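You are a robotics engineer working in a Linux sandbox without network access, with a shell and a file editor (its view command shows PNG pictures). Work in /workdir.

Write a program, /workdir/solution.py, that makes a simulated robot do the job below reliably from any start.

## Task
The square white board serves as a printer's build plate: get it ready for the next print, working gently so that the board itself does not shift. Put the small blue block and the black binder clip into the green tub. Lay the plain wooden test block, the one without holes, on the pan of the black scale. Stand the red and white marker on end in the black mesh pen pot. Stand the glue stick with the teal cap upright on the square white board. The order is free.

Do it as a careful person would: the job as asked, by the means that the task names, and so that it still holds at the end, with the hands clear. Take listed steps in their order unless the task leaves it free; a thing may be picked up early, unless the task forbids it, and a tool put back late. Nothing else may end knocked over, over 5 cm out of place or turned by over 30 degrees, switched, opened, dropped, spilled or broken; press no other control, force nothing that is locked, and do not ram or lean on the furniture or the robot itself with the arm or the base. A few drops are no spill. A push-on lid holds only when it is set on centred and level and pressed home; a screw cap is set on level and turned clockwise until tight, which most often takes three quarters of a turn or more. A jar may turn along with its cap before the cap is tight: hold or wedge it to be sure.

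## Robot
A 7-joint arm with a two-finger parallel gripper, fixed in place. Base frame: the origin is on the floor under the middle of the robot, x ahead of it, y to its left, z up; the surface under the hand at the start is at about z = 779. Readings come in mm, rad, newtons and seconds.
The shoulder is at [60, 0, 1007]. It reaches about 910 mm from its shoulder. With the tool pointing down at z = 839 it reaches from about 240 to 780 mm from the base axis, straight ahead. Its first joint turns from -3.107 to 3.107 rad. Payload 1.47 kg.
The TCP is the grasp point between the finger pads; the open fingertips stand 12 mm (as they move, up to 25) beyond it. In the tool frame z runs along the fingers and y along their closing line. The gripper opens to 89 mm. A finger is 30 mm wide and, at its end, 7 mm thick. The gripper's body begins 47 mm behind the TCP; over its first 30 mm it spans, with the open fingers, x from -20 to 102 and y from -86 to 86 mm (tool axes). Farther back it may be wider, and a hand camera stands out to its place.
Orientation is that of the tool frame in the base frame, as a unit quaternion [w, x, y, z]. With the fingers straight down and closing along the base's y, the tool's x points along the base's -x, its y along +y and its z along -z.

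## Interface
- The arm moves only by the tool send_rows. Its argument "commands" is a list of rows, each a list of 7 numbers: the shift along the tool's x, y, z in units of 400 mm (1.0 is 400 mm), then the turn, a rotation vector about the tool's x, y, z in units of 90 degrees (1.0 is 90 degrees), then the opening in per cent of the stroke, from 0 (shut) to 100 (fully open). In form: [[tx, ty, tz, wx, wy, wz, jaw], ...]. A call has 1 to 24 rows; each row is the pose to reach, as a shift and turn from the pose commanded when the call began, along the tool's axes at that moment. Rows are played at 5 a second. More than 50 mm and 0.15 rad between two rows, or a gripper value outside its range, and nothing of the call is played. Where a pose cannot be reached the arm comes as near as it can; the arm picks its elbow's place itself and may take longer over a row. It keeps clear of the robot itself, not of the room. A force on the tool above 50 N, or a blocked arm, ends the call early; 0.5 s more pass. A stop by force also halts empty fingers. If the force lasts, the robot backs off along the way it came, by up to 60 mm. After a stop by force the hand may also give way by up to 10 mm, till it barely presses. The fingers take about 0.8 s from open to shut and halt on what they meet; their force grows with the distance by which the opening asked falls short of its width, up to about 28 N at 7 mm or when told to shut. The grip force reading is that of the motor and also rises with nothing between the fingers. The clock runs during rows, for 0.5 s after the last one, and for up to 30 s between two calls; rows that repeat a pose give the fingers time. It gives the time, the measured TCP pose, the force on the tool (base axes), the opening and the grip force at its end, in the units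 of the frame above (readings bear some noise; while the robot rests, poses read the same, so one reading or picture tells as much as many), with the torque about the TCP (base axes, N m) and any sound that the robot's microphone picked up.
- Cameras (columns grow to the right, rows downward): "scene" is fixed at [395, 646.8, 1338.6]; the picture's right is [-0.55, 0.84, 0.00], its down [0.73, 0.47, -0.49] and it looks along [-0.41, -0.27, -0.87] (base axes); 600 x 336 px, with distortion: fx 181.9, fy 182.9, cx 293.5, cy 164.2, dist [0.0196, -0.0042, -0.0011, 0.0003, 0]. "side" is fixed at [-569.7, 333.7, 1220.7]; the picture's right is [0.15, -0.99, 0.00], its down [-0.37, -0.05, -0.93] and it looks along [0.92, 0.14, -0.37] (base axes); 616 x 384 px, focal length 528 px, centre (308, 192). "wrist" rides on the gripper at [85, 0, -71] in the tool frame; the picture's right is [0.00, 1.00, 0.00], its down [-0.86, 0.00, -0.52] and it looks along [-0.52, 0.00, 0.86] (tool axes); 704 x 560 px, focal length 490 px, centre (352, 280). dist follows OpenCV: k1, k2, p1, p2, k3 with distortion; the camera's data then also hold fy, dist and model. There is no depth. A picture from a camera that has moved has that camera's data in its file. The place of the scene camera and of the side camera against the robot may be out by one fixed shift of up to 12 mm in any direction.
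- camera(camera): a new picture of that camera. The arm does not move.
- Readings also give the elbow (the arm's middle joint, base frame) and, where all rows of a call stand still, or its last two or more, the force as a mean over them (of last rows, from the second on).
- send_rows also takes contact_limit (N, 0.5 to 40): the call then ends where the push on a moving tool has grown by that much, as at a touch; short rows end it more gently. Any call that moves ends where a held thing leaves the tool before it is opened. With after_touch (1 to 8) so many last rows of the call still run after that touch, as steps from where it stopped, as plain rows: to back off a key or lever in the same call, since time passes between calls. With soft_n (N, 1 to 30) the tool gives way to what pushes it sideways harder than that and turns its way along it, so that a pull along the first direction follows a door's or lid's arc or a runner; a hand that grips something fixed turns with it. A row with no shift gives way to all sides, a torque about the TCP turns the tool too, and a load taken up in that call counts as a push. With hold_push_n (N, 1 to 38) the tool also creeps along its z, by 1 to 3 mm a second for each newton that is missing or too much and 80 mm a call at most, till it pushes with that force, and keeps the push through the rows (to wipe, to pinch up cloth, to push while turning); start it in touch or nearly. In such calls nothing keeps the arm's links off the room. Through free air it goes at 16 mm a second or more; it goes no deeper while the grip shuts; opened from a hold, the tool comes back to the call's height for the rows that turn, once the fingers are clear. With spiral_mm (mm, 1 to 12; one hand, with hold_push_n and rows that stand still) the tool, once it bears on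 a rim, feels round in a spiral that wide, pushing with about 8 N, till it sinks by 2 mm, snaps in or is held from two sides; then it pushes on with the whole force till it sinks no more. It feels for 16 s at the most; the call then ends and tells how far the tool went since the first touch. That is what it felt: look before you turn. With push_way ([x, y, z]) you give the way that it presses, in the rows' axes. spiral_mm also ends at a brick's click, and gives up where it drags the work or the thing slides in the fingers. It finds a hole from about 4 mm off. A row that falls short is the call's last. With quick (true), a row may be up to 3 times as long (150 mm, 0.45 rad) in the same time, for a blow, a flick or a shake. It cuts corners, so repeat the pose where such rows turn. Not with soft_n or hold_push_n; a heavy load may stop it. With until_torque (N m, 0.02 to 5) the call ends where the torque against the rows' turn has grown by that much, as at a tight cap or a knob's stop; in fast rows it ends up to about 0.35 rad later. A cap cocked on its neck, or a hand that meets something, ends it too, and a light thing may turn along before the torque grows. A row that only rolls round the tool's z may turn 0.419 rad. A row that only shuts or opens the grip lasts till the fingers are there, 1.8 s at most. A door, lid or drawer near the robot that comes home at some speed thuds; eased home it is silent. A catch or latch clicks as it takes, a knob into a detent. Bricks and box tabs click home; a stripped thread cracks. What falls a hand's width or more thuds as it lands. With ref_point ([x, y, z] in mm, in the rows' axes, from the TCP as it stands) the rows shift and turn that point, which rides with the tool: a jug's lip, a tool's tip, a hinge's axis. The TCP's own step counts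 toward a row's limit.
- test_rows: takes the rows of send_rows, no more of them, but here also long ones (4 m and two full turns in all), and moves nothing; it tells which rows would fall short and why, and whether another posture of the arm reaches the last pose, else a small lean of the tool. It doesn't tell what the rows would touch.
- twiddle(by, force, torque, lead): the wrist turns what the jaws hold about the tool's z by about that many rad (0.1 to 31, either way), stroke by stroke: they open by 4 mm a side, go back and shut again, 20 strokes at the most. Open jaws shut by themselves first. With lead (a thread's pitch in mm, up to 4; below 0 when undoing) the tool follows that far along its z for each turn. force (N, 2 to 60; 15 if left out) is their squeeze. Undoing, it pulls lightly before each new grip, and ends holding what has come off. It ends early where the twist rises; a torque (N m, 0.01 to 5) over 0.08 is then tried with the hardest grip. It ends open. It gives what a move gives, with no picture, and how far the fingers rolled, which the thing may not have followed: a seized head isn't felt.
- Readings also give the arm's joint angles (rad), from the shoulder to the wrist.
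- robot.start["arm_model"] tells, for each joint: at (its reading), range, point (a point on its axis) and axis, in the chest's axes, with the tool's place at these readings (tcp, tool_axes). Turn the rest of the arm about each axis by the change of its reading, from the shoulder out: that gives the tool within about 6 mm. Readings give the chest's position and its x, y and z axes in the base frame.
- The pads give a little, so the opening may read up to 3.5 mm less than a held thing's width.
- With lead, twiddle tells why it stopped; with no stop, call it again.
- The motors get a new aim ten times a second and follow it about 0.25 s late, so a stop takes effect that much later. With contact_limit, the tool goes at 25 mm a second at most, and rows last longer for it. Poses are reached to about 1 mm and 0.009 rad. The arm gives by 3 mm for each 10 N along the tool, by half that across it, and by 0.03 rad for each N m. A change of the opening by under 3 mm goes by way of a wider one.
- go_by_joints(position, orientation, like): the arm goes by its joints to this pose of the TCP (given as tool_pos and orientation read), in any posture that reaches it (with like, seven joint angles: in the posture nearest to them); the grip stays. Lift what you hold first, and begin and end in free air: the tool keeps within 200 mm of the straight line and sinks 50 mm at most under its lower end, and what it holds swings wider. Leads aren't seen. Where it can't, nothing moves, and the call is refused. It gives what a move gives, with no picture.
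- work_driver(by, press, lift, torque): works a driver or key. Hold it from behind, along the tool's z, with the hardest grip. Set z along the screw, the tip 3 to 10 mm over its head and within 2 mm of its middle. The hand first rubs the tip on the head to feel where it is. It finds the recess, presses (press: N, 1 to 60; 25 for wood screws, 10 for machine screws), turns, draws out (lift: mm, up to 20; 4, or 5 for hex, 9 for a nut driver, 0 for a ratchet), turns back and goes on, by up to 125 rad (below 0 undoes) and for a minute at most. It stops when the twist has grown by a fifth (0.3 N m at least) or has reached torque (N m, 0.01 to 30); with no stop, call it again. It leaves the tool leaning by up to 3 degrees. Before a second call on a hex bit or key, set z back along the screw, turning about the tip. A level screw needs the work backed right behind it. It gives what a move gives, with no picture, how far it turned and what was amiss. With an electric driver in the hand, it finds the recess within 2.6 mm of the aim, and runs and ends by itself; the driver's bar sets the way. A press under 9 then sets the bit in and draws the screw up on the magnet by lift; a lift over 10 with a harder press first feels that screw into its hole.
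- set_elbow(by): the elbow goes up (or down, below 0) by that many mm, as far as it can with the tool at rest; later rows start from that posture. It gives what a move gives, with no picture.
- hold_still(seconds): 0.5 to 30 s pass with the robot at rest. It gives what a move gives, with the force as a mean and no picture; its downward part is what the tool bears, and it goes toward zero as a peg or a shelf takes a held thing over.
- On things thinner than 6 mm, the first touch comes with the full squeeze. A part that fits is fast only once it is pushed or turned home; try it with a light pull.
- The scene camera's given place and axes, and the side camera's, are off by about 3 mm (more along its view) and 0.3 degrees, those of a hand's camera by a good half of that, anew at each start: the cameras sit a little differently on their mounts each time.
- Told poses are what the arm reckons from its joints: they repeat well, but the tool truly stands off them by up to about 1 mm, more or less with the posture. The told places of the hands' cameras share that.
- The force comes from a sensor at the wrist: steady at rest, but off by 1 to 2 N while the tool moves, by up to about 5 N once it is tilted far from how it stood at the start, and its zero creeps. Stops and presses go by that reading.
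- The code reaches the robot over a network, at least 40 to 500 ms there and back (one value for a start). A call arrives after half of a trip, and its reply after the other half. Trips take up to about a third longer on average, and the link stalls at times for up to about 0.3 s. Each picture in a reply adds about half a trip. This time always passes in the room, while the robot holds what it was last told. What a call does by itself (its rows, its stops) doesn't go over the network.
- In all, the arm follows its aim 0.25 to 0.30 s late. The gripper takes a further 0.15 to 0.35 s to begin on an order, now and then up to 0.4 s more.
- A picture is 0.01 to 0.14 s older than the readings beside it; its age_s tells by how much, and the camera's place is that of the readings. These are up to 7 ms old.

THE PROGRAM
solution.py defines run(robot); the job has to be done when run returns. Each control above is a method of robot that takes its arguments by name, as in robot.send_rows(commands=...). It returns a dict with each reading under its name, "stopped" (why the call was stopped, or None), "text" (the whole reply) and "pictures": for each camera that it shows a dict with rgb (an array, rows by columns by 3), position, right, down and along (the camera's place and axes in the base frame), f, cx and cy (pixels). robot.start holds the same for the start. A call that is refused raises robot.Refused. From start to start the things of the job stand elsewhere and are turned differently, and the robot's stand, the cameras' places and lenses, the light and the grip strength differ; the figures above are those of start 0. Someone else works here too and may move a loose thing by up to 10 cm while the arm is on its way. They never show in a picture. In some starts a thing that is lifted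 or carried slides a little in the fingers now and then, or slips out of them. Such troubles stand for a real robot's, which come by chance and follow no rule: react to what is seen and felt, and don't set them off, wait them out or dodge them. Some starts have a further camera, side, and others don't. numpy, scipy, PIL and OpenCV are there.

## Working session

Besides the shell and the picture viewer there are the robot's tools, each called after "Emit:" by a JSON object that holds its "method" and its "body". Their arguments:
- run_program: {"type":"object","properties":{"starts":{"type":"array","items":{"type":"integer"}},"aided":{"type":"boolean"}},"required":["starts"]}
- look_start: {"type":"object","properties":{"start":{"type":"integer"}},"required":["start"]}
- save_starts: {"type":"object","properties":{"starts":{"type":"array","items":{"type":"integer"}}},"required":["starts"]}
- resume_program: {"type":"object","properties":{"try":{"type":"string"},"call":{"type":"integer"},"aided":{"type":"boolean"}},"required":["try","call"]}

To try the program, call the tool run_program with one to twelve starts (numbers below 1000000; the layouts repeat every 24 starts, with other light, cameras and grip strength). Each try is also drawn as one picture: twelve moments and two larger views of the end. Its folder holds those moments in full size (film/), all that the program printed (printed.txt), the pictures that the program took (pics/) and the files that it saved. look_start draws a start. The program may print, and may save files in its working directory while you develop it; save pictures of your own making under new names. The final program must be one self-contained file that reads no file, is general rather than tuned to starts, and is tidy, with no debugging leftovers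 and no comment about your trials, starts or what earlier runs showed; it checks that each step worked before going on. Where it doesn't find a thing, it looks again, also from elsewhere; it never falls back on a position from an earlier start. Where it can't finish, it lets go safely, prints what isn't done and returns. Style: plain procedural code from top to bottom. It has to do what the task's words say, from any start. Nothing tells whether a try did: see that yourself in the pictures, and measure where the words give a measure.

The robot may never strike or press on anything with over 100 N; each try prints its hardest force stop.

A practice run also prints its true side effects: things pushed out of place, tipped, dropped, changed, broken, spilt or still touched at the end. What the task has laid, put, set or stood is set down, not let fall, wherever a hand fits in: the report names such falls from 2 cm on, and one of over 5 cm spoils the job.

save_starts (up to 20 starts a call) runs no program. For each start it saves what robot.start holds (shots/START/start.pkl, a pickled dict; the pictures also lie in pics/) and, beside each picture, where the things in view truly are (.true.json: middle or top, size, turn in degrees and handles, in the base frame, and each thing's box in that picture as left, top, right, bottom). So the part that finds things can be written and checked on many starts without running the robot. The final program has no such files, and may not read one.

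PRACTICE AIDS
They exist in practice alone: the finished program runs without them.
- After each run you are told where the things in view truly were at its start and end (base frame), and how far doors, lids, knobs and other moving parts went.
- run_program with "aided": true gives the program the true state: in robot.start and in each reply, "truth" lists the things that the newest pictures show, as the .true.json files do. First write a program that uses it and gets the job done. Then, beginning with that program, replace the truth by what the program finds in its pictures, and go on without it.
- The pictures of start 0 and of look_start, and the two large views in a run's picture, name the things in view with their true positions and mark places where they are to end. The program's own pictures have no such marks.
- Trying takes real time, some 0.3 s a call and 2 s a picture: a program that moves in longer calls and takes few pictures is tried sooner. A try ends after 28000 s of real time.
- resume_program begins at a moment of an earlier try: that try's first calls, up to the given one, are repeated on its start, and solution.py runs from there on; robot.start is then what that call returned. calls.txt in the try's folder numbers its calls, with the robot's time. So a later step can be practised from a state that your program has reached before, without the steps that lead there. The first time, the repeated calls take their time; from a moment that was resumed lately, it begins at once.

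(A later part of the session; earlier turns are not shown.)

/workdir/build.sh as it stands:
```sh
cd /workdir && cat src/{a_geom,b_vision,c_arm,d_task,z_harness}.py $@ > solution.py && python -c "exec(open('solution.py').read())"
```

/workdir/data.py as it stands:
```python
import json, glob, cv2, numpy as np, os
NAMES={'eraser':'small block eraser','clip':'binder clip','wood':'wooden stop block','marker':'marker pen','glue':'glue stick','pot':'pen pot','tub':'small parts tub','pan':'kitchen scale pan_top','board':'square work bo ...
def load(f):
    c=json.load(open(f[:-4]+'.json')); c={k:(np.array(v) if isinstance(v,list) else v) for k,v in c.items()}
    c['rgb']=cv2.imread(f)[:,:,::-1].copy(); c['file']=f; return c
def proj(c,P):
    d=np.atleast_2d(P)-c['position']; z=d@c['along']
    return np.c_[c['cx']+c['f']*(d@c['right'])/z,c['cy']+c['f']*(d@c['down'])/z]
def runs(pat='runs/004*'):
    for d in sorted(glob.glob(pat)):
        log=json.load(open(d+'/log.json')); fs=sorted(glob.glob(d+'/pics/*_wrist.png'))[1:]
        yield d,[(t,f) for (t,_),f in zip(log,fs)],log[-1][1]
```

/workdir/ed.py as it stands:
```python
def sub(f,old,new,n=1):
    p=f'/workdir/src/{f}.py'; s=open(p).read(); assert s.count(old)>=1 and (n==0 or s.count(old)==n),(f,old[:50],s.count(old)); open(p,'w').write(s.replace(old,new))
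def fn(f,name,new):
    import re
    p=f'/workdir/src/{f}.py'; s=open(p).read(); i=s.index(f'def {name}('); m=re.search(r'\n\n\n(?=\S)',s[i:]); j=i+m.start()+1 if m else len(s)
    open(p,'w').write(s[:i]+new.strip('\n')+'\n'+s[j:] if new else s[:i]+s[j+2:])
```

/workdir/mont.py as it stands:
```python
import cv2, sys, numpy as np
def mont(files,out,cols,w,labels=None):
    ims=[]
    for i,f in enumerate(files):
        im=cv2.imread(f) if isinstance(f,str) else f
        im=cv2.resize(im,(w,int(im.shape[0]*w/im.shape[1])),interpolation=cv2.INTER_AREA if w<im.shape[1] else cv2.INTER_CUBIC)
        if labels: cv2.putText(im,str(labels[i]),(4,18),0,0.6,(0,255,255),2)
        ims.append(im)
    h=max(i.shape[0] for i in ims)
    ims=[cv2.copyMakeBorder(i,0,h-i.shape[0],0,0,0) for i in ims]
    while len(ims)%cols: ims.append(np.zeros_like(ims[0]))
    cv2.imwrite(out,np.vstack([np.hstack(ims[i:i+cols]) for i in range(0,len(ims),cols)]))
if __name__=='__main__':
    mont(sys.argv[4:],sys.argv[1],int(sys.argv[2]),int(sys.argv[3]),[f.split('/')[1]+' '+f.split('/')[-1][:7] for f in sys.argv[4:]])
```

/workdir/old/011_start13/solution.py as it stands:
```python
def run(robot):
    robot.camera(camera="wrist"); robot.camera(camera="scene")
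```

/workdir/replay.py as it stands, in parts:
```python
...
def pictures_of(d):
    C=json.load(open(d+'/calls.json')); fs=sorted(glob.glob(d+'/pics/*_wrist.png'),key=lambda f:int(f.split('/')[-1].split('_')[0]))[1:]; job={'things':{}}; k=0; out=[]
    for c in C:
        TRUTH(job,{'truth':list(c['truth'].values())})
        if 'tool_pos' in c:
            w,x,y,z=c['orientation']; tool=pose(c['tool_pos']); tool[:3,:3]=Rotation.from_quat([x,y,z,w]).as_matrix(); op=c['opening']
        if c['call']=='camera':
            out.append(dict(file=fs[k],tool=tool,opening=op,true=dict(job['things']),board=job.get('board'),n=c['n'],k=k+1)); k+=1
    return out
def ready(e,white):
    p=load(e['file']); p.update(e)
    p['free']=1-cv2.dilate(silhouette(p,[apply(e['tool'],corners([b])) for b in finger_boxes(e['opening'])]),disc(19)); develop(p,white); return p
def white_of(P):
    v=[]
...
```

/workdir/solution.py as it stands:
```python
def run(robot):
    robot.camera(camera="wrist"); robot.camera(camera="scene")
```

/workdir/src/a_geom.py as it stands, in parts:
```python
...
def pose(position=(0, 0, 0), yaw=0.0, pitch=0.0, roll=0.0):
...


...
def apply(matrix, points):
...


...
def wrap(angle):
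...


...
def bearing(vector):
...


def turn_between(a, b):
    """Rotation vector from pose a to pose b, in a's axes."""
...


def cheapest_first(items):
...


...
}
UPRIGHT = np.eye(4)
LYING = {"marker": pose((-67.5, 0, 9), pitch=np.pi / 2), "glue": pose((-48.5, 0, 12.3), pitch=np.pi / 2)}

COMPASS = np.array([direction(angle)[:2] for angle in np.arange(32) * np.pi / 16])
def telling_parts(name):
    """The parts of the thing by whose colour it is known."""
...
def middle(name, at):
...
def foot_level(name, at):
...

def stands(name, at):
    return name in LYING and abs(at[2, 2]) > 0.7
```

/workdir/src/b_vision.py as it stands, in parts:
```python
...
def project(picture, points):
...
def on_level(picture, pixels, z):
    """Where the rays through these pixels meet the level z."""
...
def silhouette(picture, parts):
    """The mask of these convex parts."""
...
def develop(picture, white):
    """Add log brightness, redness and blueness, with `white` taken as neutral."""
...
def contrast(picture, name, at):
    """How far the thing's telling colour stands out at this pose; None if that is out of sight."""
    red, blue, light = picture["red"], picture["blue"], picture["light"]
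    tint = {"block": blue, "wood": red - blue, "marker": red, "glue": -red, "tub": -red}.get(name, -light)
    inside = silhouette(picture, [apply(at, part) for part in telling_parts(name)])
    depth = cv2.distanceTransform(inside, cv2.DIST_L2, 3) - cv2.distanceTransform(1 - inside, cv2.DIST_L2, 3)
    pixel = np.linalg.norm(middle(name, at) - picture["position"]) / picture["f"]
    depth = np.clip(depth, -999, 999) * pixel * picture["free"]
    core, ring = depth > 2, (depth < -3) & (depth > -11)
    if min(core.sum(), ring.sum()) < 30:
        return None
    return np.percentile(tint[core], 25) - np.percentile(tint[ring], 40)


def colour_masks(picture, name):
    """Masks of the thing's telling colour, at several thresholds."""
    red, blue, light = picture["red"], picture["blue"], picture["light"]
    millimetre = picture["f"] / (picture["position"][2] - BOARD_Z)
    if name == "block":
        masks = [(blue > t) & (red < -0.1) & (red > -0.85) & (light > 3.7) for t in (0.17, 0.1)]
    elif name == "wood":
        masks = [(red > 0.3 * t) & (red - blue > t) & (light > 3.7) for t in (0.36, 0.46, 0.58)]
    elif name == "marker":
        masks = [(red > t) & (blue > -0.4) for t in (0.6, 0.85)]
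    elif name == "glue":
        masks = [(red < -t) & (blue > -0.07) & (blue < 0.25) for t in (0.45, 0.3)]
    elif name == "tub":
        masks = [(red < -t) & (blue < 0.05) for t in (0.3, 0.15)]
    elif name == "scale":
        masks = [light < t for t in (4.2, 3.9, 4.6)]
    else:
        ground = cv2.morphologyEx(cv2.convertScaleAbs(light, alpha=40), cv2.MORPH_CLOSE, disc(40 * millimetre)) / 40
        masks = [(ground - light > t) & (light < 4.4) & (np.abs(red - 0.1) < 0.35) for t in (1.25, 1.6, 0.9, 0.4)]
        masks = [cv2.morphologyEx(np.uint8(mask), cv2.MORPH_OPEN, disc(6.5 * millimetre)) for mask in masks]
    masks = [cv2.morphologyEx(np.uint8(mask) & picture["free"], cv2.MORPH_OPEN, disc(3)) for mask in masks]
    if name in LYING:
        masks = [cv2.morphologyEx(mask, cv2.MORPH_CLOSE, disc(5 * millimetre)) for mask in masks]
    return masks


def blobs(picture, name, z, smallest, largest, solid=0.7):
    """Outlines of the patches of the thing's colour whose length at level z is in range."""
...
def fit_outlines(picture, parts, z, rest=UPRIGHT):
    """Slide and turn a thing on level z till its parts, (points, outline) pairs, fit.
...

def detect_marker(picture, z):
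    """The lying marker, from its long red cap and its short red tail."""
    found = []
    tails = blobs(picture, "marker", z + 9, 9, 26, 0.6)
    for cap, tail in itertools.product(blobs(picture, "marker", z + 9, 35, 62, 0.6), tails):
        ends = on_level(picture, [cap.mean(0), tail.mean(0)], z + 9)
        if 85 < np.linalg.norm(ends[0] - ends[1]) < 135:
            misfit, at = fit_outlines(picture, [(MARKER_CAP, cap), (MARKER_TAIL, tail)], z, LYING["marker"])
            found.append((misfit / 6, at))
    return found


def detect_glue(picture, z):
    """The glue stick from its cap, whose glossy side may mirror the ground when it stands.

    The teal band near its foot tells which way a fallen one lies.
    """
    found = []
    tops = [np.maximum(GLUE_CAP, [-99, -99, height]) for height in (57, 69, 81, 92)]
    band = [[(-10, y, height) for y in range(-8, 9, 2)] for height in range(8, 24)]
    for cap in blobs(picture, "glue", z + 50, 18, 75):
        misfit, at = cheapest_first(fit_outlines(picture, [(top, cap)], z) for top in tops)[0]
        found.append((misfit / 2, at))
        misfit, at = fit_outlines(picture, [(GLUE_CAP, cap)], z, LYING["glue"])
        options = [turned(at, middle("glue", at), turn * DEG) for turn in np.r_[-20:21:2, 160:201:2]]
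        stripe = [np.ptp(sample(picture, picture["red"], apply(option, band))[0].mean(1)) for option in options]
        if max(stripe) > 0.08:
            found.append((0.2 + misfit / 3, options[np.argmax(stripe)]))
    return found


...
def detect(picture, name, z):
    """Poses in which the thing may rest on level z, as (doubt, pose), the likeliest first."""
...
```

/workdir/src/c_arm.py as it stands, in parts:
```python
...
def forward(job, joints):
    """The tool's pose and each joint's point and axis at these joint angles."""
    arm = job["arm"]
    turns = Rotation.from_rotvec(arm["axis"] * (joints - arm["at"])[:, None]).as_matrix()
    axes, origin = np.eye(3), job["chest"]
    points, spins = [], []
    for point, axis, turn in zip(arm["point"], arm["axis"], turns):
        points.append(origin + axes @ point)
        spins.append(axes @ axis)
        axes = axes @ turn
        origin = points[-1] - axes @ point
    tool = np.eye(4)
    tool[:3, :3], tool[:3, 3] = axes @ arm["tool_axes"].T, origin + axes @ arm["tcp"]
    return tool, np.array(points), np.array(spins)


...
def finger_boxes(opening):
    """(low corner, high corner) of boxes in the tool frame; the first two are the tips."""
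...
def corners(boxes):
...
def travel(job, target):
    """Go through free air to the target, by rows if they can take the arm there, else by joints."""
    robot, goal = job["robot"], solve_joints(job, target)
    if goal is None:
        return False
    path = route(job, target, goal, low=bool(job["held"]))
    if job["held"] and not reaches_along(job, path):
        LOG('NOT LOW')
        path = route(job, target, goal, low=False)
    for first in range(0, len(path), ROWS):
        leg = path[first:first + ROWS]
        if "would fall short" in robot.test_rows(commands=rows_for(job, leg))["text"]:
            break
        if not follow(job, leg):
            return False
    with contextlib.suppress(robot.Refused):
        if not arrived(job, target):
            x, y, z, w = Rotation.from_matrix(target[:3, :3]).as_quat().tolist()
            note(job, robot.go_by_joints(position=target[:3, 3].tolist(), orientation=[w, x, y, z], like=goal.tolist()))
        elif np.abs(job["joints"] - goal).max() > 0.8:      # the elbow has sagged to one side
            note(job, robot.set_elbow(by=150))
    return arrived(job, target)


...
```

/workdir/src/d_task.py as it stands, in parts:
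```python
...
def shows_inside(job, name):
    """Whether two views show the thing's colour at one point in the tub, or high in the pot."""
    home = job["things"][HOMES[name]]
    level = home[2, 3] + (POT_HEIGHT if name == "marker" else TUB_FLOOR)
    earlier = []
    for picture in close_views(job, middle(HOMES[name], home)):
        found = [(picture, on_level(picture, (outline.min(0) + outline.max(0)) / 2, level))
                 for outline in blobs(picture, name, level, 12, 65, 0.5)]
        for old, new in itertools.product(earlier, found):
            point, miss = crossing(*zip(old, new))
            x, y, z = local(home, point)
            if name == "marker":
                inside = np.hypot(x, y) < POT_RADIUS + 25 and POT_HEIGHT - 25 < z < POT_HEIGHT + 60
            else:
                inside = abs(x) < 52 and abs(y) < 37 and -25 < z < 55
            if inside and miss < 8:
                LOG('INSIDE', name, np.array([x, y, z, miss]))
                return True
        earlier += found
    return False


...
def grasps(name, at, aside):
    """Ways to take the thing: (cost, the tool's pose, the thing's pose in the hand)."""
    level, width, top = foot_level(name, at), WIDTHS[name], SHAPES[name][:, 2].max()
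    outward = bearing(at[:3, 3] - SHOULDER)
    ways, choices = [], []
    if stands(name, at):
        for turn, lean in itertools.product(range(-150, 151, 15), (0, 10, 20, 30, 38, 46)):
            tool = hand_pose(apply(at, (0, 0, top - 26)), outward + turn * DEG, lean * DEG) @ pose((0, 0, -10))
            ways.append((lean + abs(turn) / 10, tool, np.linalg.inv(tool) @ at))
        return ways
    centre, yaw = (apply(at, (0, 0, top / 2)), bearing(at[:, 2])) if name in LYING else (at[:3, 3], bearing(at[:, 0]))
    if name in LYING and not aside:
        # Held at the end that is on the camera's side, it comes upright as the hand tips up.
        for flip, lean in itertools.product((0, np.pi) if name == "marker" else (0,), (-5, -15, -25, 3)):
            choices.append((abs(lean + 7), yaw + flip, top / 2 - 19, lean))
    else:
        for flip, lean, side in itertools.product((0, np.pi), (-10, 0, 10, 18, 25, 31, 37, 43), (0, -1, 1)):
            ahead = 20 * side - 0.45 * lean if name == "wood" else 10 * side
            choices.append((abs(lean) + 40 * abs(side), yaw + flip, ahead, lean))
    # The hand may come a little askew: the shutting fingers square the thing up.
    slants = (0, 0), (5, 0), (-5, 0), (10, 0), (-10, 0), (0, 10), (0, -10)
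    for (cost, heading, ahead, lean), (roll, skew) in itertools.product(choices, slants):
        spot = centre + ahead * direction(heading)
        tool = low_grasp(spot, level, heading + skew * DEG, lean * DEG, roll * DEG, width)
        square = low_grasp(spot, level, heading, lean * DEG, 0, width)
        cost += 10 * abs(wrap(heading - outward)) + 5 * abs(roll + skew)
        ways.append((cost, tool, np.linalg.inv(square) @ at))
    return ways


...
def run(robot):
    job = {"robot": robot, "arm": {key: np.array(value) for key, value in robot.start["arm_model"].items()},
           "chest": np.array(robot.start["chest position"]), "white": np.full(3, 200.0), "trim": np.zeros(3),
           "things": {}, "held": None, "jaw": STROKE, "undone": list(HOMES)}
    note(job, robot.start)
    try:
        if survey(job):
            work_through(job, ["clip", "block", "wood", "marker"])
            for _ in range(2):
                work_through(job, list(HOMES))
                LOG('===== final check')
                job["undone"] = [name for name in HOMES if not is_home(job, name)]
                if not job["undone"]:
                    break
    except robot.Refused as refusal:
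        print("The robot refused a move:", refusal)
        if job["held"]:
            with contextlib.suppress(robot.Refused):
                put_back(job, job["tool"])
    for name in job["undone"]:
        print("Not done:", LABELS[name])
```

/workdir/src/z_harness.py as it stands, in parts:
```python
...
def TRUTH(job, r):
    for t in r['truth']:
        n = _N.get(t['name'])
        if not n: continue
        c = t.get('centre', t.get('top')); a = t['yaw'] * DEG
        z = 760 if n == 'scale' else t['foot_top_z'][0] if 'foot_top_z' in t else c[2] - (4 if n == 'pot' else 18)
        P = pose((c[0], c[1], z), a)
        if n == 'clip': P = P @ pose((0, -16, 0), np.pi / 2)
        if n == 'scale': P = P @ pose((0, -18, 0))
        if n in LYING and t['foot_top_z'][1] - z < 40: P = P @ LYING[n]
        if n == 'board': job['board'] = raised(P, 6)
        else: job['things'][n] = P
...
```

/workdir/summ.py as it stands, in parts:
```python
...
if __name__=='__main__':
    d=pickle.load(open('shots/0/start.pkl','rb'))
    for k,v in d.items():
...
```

View /workdir/v/a.jpg

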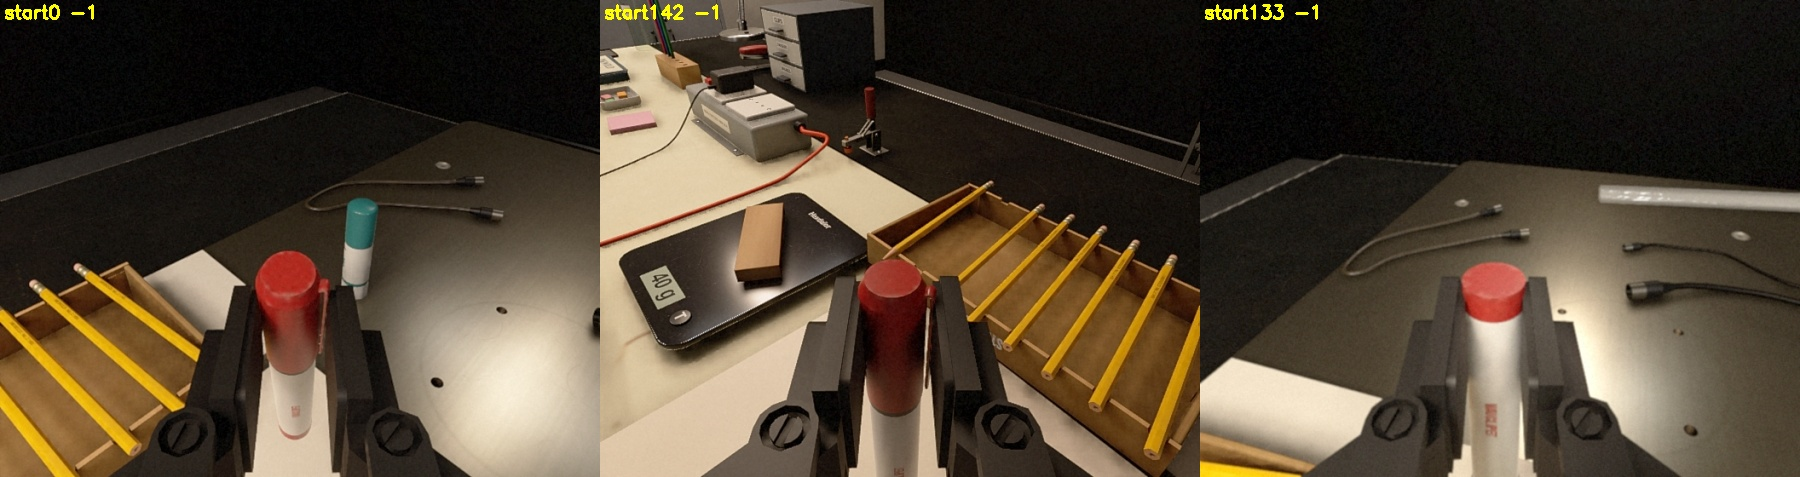

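```bash
cd /workdir && bash build.sh && cat replay.py && cat > /tmp/t.py <<'E'
exec(open('solution.py').read())
import json,glob,pickle
st=pickle.load(open('shots/0/start.pkl','rb'))
job={"arm": {k: np.array(v) for k, v in st["arm_model"].items()},"chest": np.array(st["chest position"])}
out=[]
for d in sorted(glob.glob('runs/009*')):
    C=[c for c in json.load(open(d+'/calls.json')) if 'joint angles' in c]
    for a,b in zip(C,C[1:]):
        if b['call']=='go_by_joints':
            qa,qb=np.array(a['joint angles']),np.array(b['joint angles'])
            T=[forward(job,qa+(qb-qa)*s)[0] for s in np.linspace(0,1,11)]
            low=[apply(t,corners(finger_boxes(89)))[:,2].min() for t in T]
            out.append((int(max(np.linalg.norm(t[:3,3]-T[0][:3,3]) for t in T)),int(min(low)-low[0])))
print(out)
for d in ('012_start0','013_start142','014_start133'):
    p={'rgb':cv2.imread(glob.glob(f'runs/{d}/pics/*wrist.png')[0])[...,::-1]}; develop(p,np.array([240.,220,190]))
    print(d,np.round(np.percentile(p['red'][300:560:8,340:365],30,axis=1),1).tolist().__repr__().replace('00000','')[:0],' '.join(f"{v:.1f}" for v in np.percentile(p['red'][300:560:8,340:365],30,axis=1)))
E
python /tmp/t.py
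```

```text
"""helpers to replay a run's pictures offline"""
import json,glob,sys,time
from data import load
src=''.join(open(f'src/{n}.py').read() for n in ('a_geom','b_vision','c_arm','d_task','z_harness'))
exec(src)
def pictures_of(d):
    C=json.load(open(d+'/calls.json')); fs=sorted(glob.glob(d+'/pics/*_wrist.png'),key=lambda f:int(f.split('/')[-1].split('_')[0]))[1:]; job={'things':{}}; k=0; out=[]
    for c in C:
        TRUTH(job,{'truth':list(c['truth'].values())})
        if 'tool_pos' in c:
            w,x,y,z=c['orientation']; tool=pose(c['tool_pos']); tool[:3,:3]=Rotation.from_quat([x,y,z,w]).as_matrix(); op=c['opening']
        if c['call']=='camera':
            out.append(dict(file=fs[k],tool=tool,opening=op,true=dict(job['things']),board=job.get('board'),n=c['n'],k=k+1)); k+=1
    return out
def ready(e,white):
    p=load(e['file']); p.update(e)
    p['free']=1-cv2.dilate(silhouette(p,[apply(e['tool'],corners([b])) for b in finger_boxes(e['opening'])]),disc(19)); develop(p,white); return p
def white_of(P):
    v=[]
    for e in P[:9]:
        p=ready(e,np.full(3,200.)); a,b=sample(p,p['rgb'],apply(P[-1]['board'],level_grid((0,0),0,130,10))); v.append(a[b])
    return np.median(np.vstack(v),0)
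[(23, -23), (48, -47), (43, 0), (26, 0), (31, -1), (43, -41), (23, 0), (13, -14), (46, -50), (50, -49), (81, 0), (12, -13), (42, 0), (12, 0), (17, 0), (17, 0), (2, 0), (43, -42), (54, -58), (26, 0), (41, 0), (44, 0), (50, 0)]
012_start0  1.0 1.5 1.5 1.5 1.4 1.2 1.2 1.5 1.1 0.8 0.8 0.7 0.6 0.5 0.5 0.4 0.4 0.1 0.1 0.1 0.1 0.1 0.1 0.1 0.1 0.1 0.1 0.0 0.0 0.0 0.0 0.0 0.0
013_start142  0.4 1.0 1.1 1.1 1.1 1.1 0.6 1.2 1.2 1.3 1.2 1.2 1.1 1.0 0.9 0.9 0.9 0.8 0.8 0.7 0.7 0.7 0.6 0.4 0.1 0.1 0.1 0.1 0.1 0.1 0.1 0.1 0.1
014_start133  0.0 0.4 0.8 0.8 0.8 0.8 0.7 1.1 1.1 1.1 -0.0 -0.0 -0.0 -0.0 -0.0 -0.0 -0.0 -0.0 0.0 0.0 0.0 0.0 0.0 0.0 0.0 0.0 0.0 0.0 0.0 0.0 0.0 0.0 0.0
```

```bash
cd /workdir && grep -B2 "GONE marker" runs/009*/log.txt runs/010*/log.txt | grep -v "^--" | grep -v send_rows | cut -c1-80 | paste - - ; grep -B2 "GONE clip 0.07" runs/009_start123/log.txt | cut -c1-80; cat > /tmp/t.py <<'E'
from replay import *
from mont import mont
ims=[]
for d,ks in (('010_start13',[41,42,43,44,64,65,66,67]),):
    P=pictures_of('runs/'+d); w=white_of(P)
    for k in ks:
        p=ready(P[k],w); t=p['true']['clip']; c=project(p,middle('clip',t)).astype(int); 
        crop=lambda a:a[max(0,c[1]-70):c[1]+70,max(0,c[0]-70):c[0]+70]
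        a=np.uint8(np.clip((crop(p['light'])-2.8)*110,0,255)); b=np.uint8(np.clip((crop(p['blue'])+.5)*255,0,255))
        ims.append(cv2.cvtColor(np.vstack([a,b]),cv2.COLOR_GRAY2BGR))
        print(k,[(round(dd,2),(middle('clip',at)-middle('clip',t)).round(),int(np.degrees(turn_between(t,at)[2]))) for dd,at in detect(p,'clip',779) if np.linalg.norm(middle('clip',at)-middle('clip',t))<25])
cv2.imwrite('v/a.jpg',cv2.resize(np.hstack(ims),None,fx=1.5,fy=1.5))
E
PYTHONPATH=. python /tmp/t.py
```

```text
runs/009_start117/log.txt-  #239 camera pic67	runs/009_start117/log.txt:GONE marker -0.1
runs/009_start123/log.txt-  #290 camera pic81	runs/009_start123/log.txt:GONE marker -0.05
runs/010_start13/log.txt-  #612 camera pic184	runs/010_start13/log.txt:GONE marker -0.05
runs/010_start2/log.txt-  #366 camera pic101	runs/010_start2/log.txt:GONE marker -0.06
runs/010_start3/log.txt-  #275 camera pic75	runs/010_start3/log.txt:GONE marker -0.06
runs/010_start6/log.txt-  #730 camera pic212	runs/010_start6/log.txt:GONE marker -0.01
  #112 send_rows 1 t173.9 [267.2, 537.7, 811.1] o52.0 F[0.3, 0.3, -0.1] q[1.4, 0
  #113 camera pic33
GONE clip 0.07Traceback (most recent call last):
  File "/tmp/t.py", line 1, in <module>
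    from replay import *
  File "/workdir/replay.py", line 3, in <module>
    from data import load
  File "/workdir/data.py", line 1, in <module>
    import json, glob, cv2, numpy as np, os
ModuleNotFoundError: No module named 'cv2'
```

View /workdir/v/a.jpg

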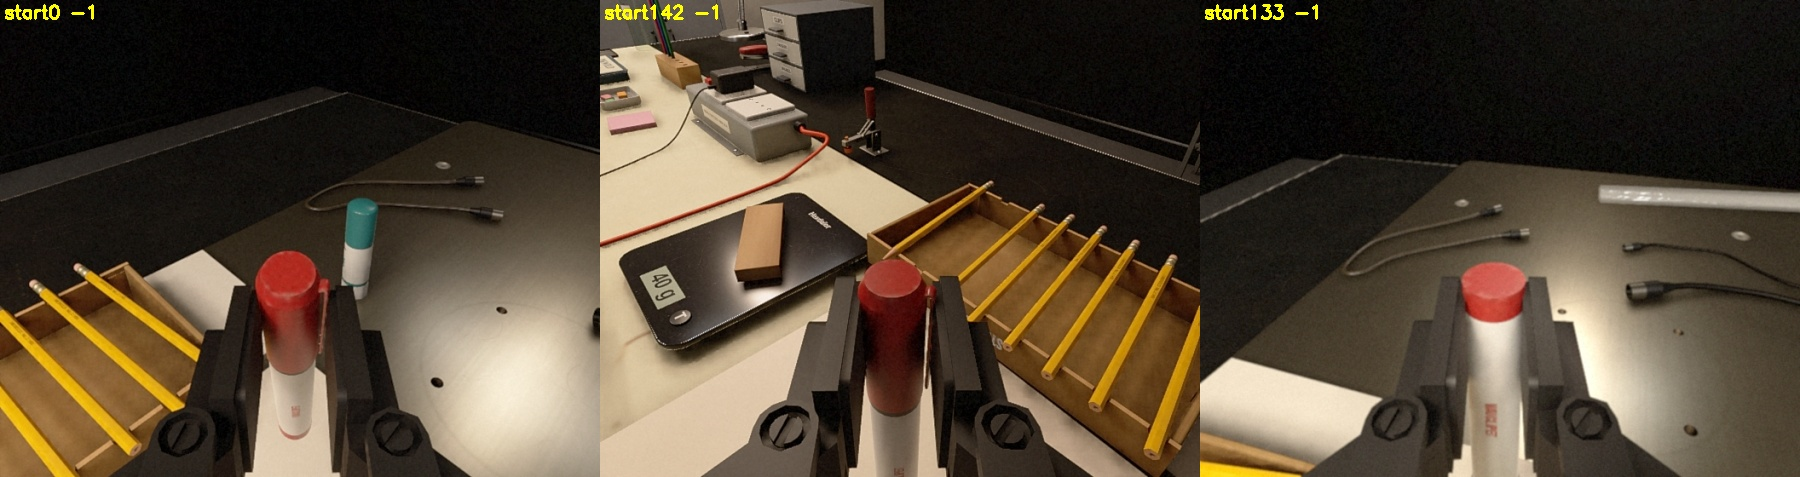

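```bash
cd /workdir && cp /tmp/t.py t.py && cat >> t.py <<'E'
row=[]
for d,k,n in (('009_start117',66,'marker'),('009_start123',80,'marker'),('009_start123',32,'clip')):
    P=pictures_of('runs/'+d); p=ready(P[k],white_of(P)); im=p['rgb'][...,::-1].copy()
    s=silhouette(p,[apply(p['true'][n],q) for q in telling_parts(n)]); cv2.drawContours(im,cv2.findContours(s,1,1)[0],-1,(0,255,0)); cv2.drawContours(im,cv2.findContours(p['free'],1,1)[0],-1,(255,255,0)); row.append(cv2.resize(im,(560,446)))
a=cv2.imread('v/a.jpg'); cv2.imwrite('v/a.jpg',np.vstack([a,np.hstack(row)]))
E
python t.py
```

```text
41 []
42 []
43 []
44 []
64 []
65 []
66 []
67 []
```

View /workdir/v/a.jpg

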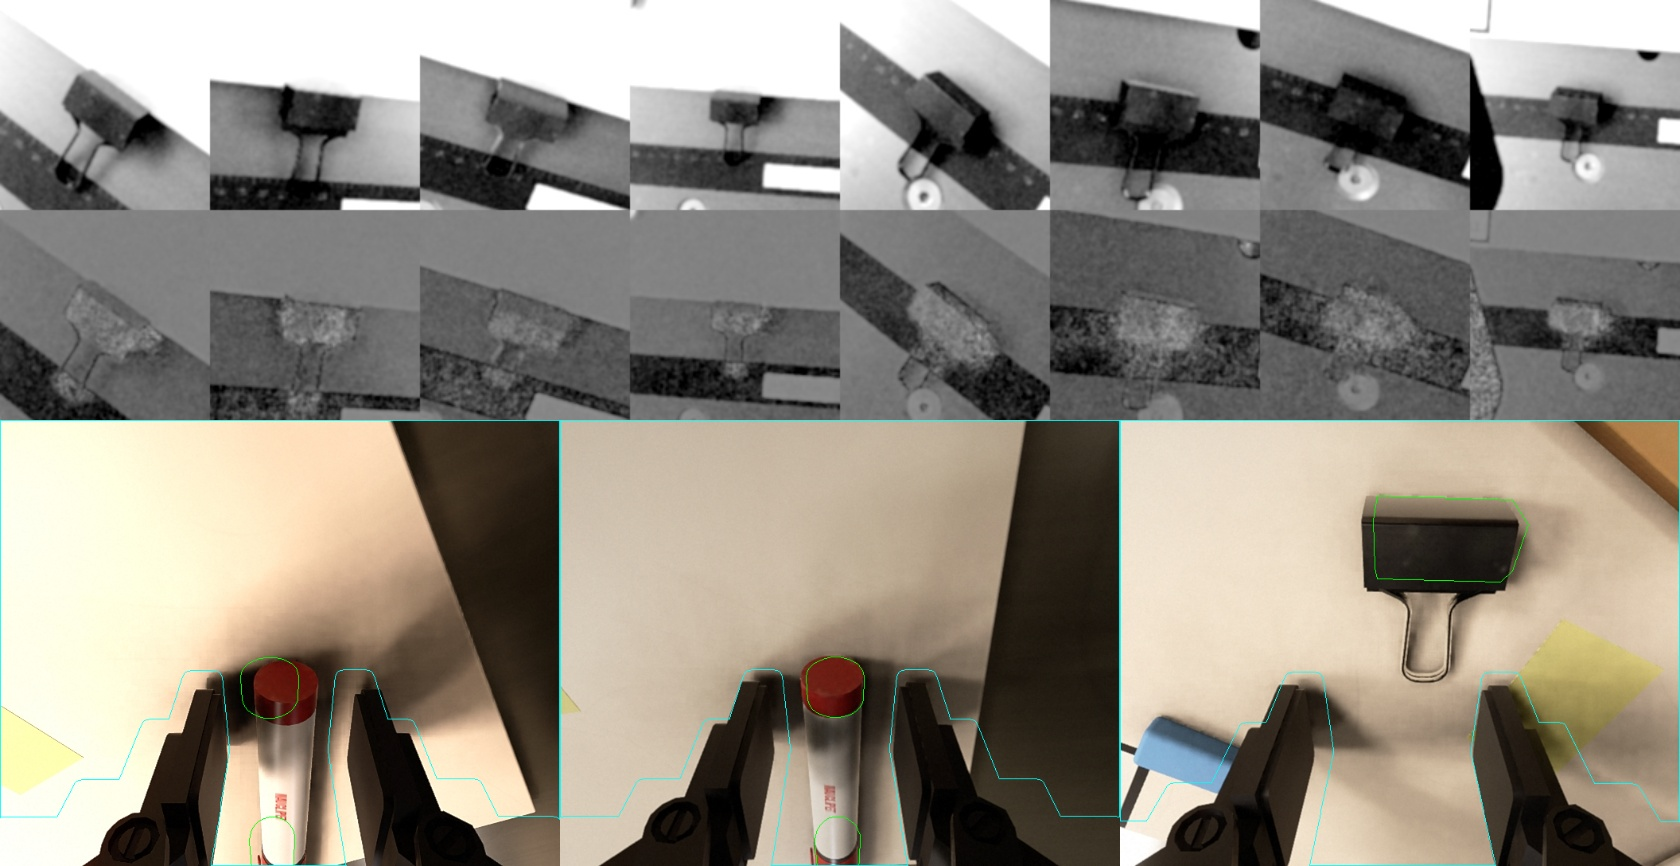

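```bash
cd /workdir && cp -r src src_v2 && python - <<'E'
from ed import *
# ---- geometry
sub('a_geom','''UPRIGHT = np.eye(4)
LYING = {"marker": pose((-67.5, 0, 9), pitch=np.pi / 2), "glue": pose((-48.5, 0, 12.3), pitch=np.pi / 2)}
''','''STICKS = "marker", "glue"
UPRIGHT, ON_SIDE, TIPPED, UPSIDE_DOWN = pose(), pose(roll=np.pi / 2), pose(pitch=np.pi / 2), pose(roll=np.pi)
''')
fn('a_geom','middle','''
def centre_of(points):
    return (points.min(0) + points.max(0)) / 2


def middle(name, at):
    return apply(at, centre_of(np.vstack(telling_parts(name))))
''')
fn('a_geom','stands','''
def stands(name, at):
    return name in STICKS and abs(at[2, 2]) > 0.7


def resting(name, at):
    """The thing turned as it is at this pose, with the middle of its foot at the origin."""
    x, y, _ = apply(at, centre_of(SHAPES[name]))
    return pose((-x, -y, -foot_level(name, at))) @ at


def lengthwise(name, at):
    """The bearing of the longest of the thing's axes that lie level."""
    return bearing(at[:, np.argmax(np.ptp(SHAPES[name], axis=0) * (np.abs(at[2, :3]) < 0.7))])
''')
# ---- vision
sub('b_vision','if name in LYING:','if name in STICKS:')
sub('b_vision','(outline.min(0) + outline.max(0)) / 2','centre_of(outline)')
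sub('b_vision','''    inside = silhouette(picture, [apply(at, part) for part in telling_parts(name)])
''','''    parts = [apply(at, part) for part in telling_parts(name)]
    distance, nearest = cheapest_first((np.linalg.norm(part.mean(0) - picture["position"]), part) for part in parts)[0]
    inside = silhouette(picture, [nearest])
''')
sub('b_vision','''    pixel = np.linalg.norm(middle(name, at) - picture["position"]) / picture["f"]
    depth = np.clip(depth, -999, 999) * pixel * picture["free"]
''','''    depth = np.clip(depth, -999, 999) * distance / picture["f"] * picture["free"]
''')
sub('b_vision','''for t in (1.25, 1.6, 0.9, 0.4)]
''','''for t in (1.25, 1.6, 0.9, 0.6, 0.4)]
        bluer = cv2.GaussianBlur(blue, (0, 0), 1.3 * millimetre) - cv2.GaussianBlur(blue, (0, 0), 25 * millimetre)
        masks += [(bluer > t) & (light < 4.5) for t in (0.02, 0.05, 0.09)]       # on dark ground
''')
fn('b_vision','detect_marker','''
def fit_standing(picture, cap, outline, z, heights):
    """The best fit of a standing stick whose colour shows from one of these heights upward."""
    tops = [np.maximum(cap, [-np.inf, -np.inf, height]) for height in heights]
    return cheapest_first(fit_outlines(picture, [(top, outline)], z) for top in tops)[0]


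def detect_marker(picture, z):
    """The marker lying, from its long red cap and its short red tail, or standing on either."""
    found = []
    tails = blobs(picture, "marker", z + 9, 9, 26, 0.6)
    for cap, tail in itertools.product(blobs(picture, "marker", z + 9, 35, 62, 0.6), tails):
        ends = on_level(picture, [cap.mean(0), tail.mean(0)], z + 9)
        if 85 < np.linalg.norm(ends[0] - ends[1]) < 135:
            misfit, at = fit_outlines(picture, [(MARKER_CAP, cap), (MARKER_TAIL, tail)], z, resting("marker", TIPPED))
            found.append((misfit / 6, at))
    for top in blobs(picture, "marker", z + 130, 13, 45):
        misfit, at = fit_standing(picture, MARKER_CAP, top, z, (88, 107, 126))
        found.append((0.5 + misfit / 4, at))
    return found
''')
sub('b_vision','''    tops = [np.maximum(GLUE_CAP, [-99, -99, height]) for height in (57, 69, 81, 92)]
''','')
sub('b_vision','''cheapest_first(fit_outlines(picture, [(top, cap)], z) for top in tops)[0]
        found.append((misfit / 2''','''fit_standing(picture, GLUE_CAP, cap, z, (57, 69, 81, 92))
        found.append((misfit / 2''')
sub('b_vision','LYING["glue"]','resting("glue", TIPPED)')
fn('b_vision','detect','''
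def detect_box(picture, name, z):
    """A thing of one colour.  A block that has fallen may lie on its side or stand on end."""
    found = []
    length, width, height = np.ptp(SHAPES[name], axis=0)
    turns = [(0, UPRIGHT), (0.2, ON_SIDE), (0.25, TIPPED)] if name == "block" else [(0, UPRIGHT)]
    for outline in blobs(picture, name, z + height, 0.8 * width, 1.5 * length):
        for doubt, turn in turns:
            misfit, at = fit_outlines(picture, [(SHAPES[name], outline)], z, resting(name, turn))
            found.append((doubt + misfit / (2.5 + length / 60), at))
    return found


def detect(picture, name, z):
    """Poses in which the thing may rest on level z, as (doubt, pose), the likeliest first."""
    special = {"pot": detect_pot, "clip": detect_clip, "marker": detect_marker,
               "glue": detect_glue, "scale": detect_scale}
    found = special[name](picture, z) if name in special else detect_box(picture, name, z)
    return cheapest_first(item for item in found if item[0] < 1)
''')
# ---- harness
sub('z_harness','if n in LYING and','if n in STICKS and')
sub('z_harness','P = P @ LYING[n]','P = P @ pose(yaw=np.pi / 2 * (n == "glue")) @ resting(n, TIPPED)')
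sub('z_harness','name in LYING','name in STICKS')
E
cat > t.py <<'E'
import re
from replay import *
for d,n,ks in (('010_start13','clip',[41,42,43,44,64,65,66,67]),('010_start13','block',[114,115,116,117]),('010_start8','block',[45,46])):
    P=pictures_of('runs/'+d); w=white_of(P)
    for k in ks:
        p=ready(P[k],w); t=p['true'][n]; t0=time.time(); D=detect(p,n,779)
        print(n,k,len(D),round(time.time()-t0,2),[(round(float(dd),2),(middle(n,at)-middle(n,t)).round()[:2].tolist(),int(np.degrees(wrap(lengthwise(n,at)-lengthwise(n,t)))),int(np.abs(at[2,:3]).argmax())) for dd,at in D if np.linalg.norm((middle(n,at)-middle(n,t))[:2])<25][:3])
for d in ('010_start22','010_start6'):
    L=open(f'runs/{d}/log.txt').read(); k=int(re.findall(r'pic(\d+)',L[:L.index('NOT CONFIRMED marker')])[-1]); P=pictures_of('runs/'+d); w=white_of(P); n='marker'
    for k in range(k-4,k+4):
        p=ready(P[k],w); t=p['true'][n]; D=detect(p,n,779)
        print(d,k,[(round(float(dd),2),(middle(n,at)-middle(n,t)).round()[:2].tolist()) for dd,at in D][:3])
E
python t.py
```

```text
clip 41 6 0.18 [(0.68, [-6.0, -4.0], 4, 2)]
clip 42 7 0.19 [(0.37, [-1.0, -3.0], 0, 2)]
clip 43 6 0.17 []
clip 44 2 0.26 []
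clip 64 3 0.15 [(0.51, [-2.0, -5.0], 4, 2), (0.55, [-1.0, -5.0], 5, 2)]
clip 65 12 0.17 [(0.35, [-2.0, -4.0], -5, 2), (0.41, [-2.0, -4.0], -3, 2)]
clip 66 5 0.13 [(0.63, [-4.0, -8.0], -2, 2), (0.91, [-1.0, -4.0], 17, 2)]
clip 67 12 0.33 [(0.62, [-0.0, -3.0], -6, 2), (0.73, [-0.0, -3.0], -3, 2)]
block 114 2 0.03 [(0.73, [-2.0, -2.0], -6, 0), (0.8, [-2.0, -2.0], 172, 0)]
block 115 2 0.03 [(0.94, [6.0, -3.0], 145, 0), (0.98, [6.0, -3.0], 146, 0)]
block 116 6 0.06 [(0.54, [-9.0, 1.0], 2, 0), (0.59, [-9.0, 1.0], 1, 0), (0.72, [-3.0, -1.0], 19, 2)]
block 117 2 0.03 [(0.91, [-3.0, -9.0], -103, 0), (0.94, [-3.0, -9.0], -104, 0)]
block 45 3 0.03 [(0.62, [-2.0, -1.0], -179, 1), (0.71, [-2.0, -1.0], -178, 1), (1.0, [-2.0, -1.0], 1, 2)]
block 46 3 0.03 [(0.85, [7.0, -0.0], 11, 0), (0.86, [7.0, -0.0], 11, 0), (0.9, [4.0, -0.0], 0, 1)]
010_start22 59 [(0.63, [1.0, 2.0]), (0.74, [1.0, 1.0])]
010_start22 60 []
010_start22 61 [(0.64, [4.0, -1.0]), (0.72, [4.0, -1.0])]
010_start22 62 [(0.71, [3.0, 6.0]), (0.88, [3.0, 6.0])]
010_start22 63 []
010_start22 64 [(0.74, [2.0, -1.0]), (0.75, [1.0, -1.0])]
010_start22 65 [(0.72, [4.0, 3.0]), (0.77, [4.0, 3.0])]
010_start22 66 [(0.74, [-0.0, 4.0]), (0.8, [-0.0, 5.0])]
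010_start6 65 [(0.64, [-1.0, 1.0]), (0.75, [-1.0, 1.0])]
010_start6 66 []
010_start6 67 [(0.66, [1.0, -2.0]), (0.67, [1.0, -2.0])]
010_start6 68 [(0.71, [3.0, 3.0]), (0.9, [3.0, 4.0])]
010_start6 69 [(0.73, [-3.0, 2.0]), (0.89, [-2.0, 2.0])]
010_start6 70 [(0.79, [-1.0, -1.0]), (0.8, [-2.0, -2.0])]
010_start6 71 [(0.77, [2.0, 1.0]), (0.81, [3.0, 1.0])]
010_start6 72 [(0.65, [1.0, 4.0]), (0.82, [0.0, 5.0])]
```

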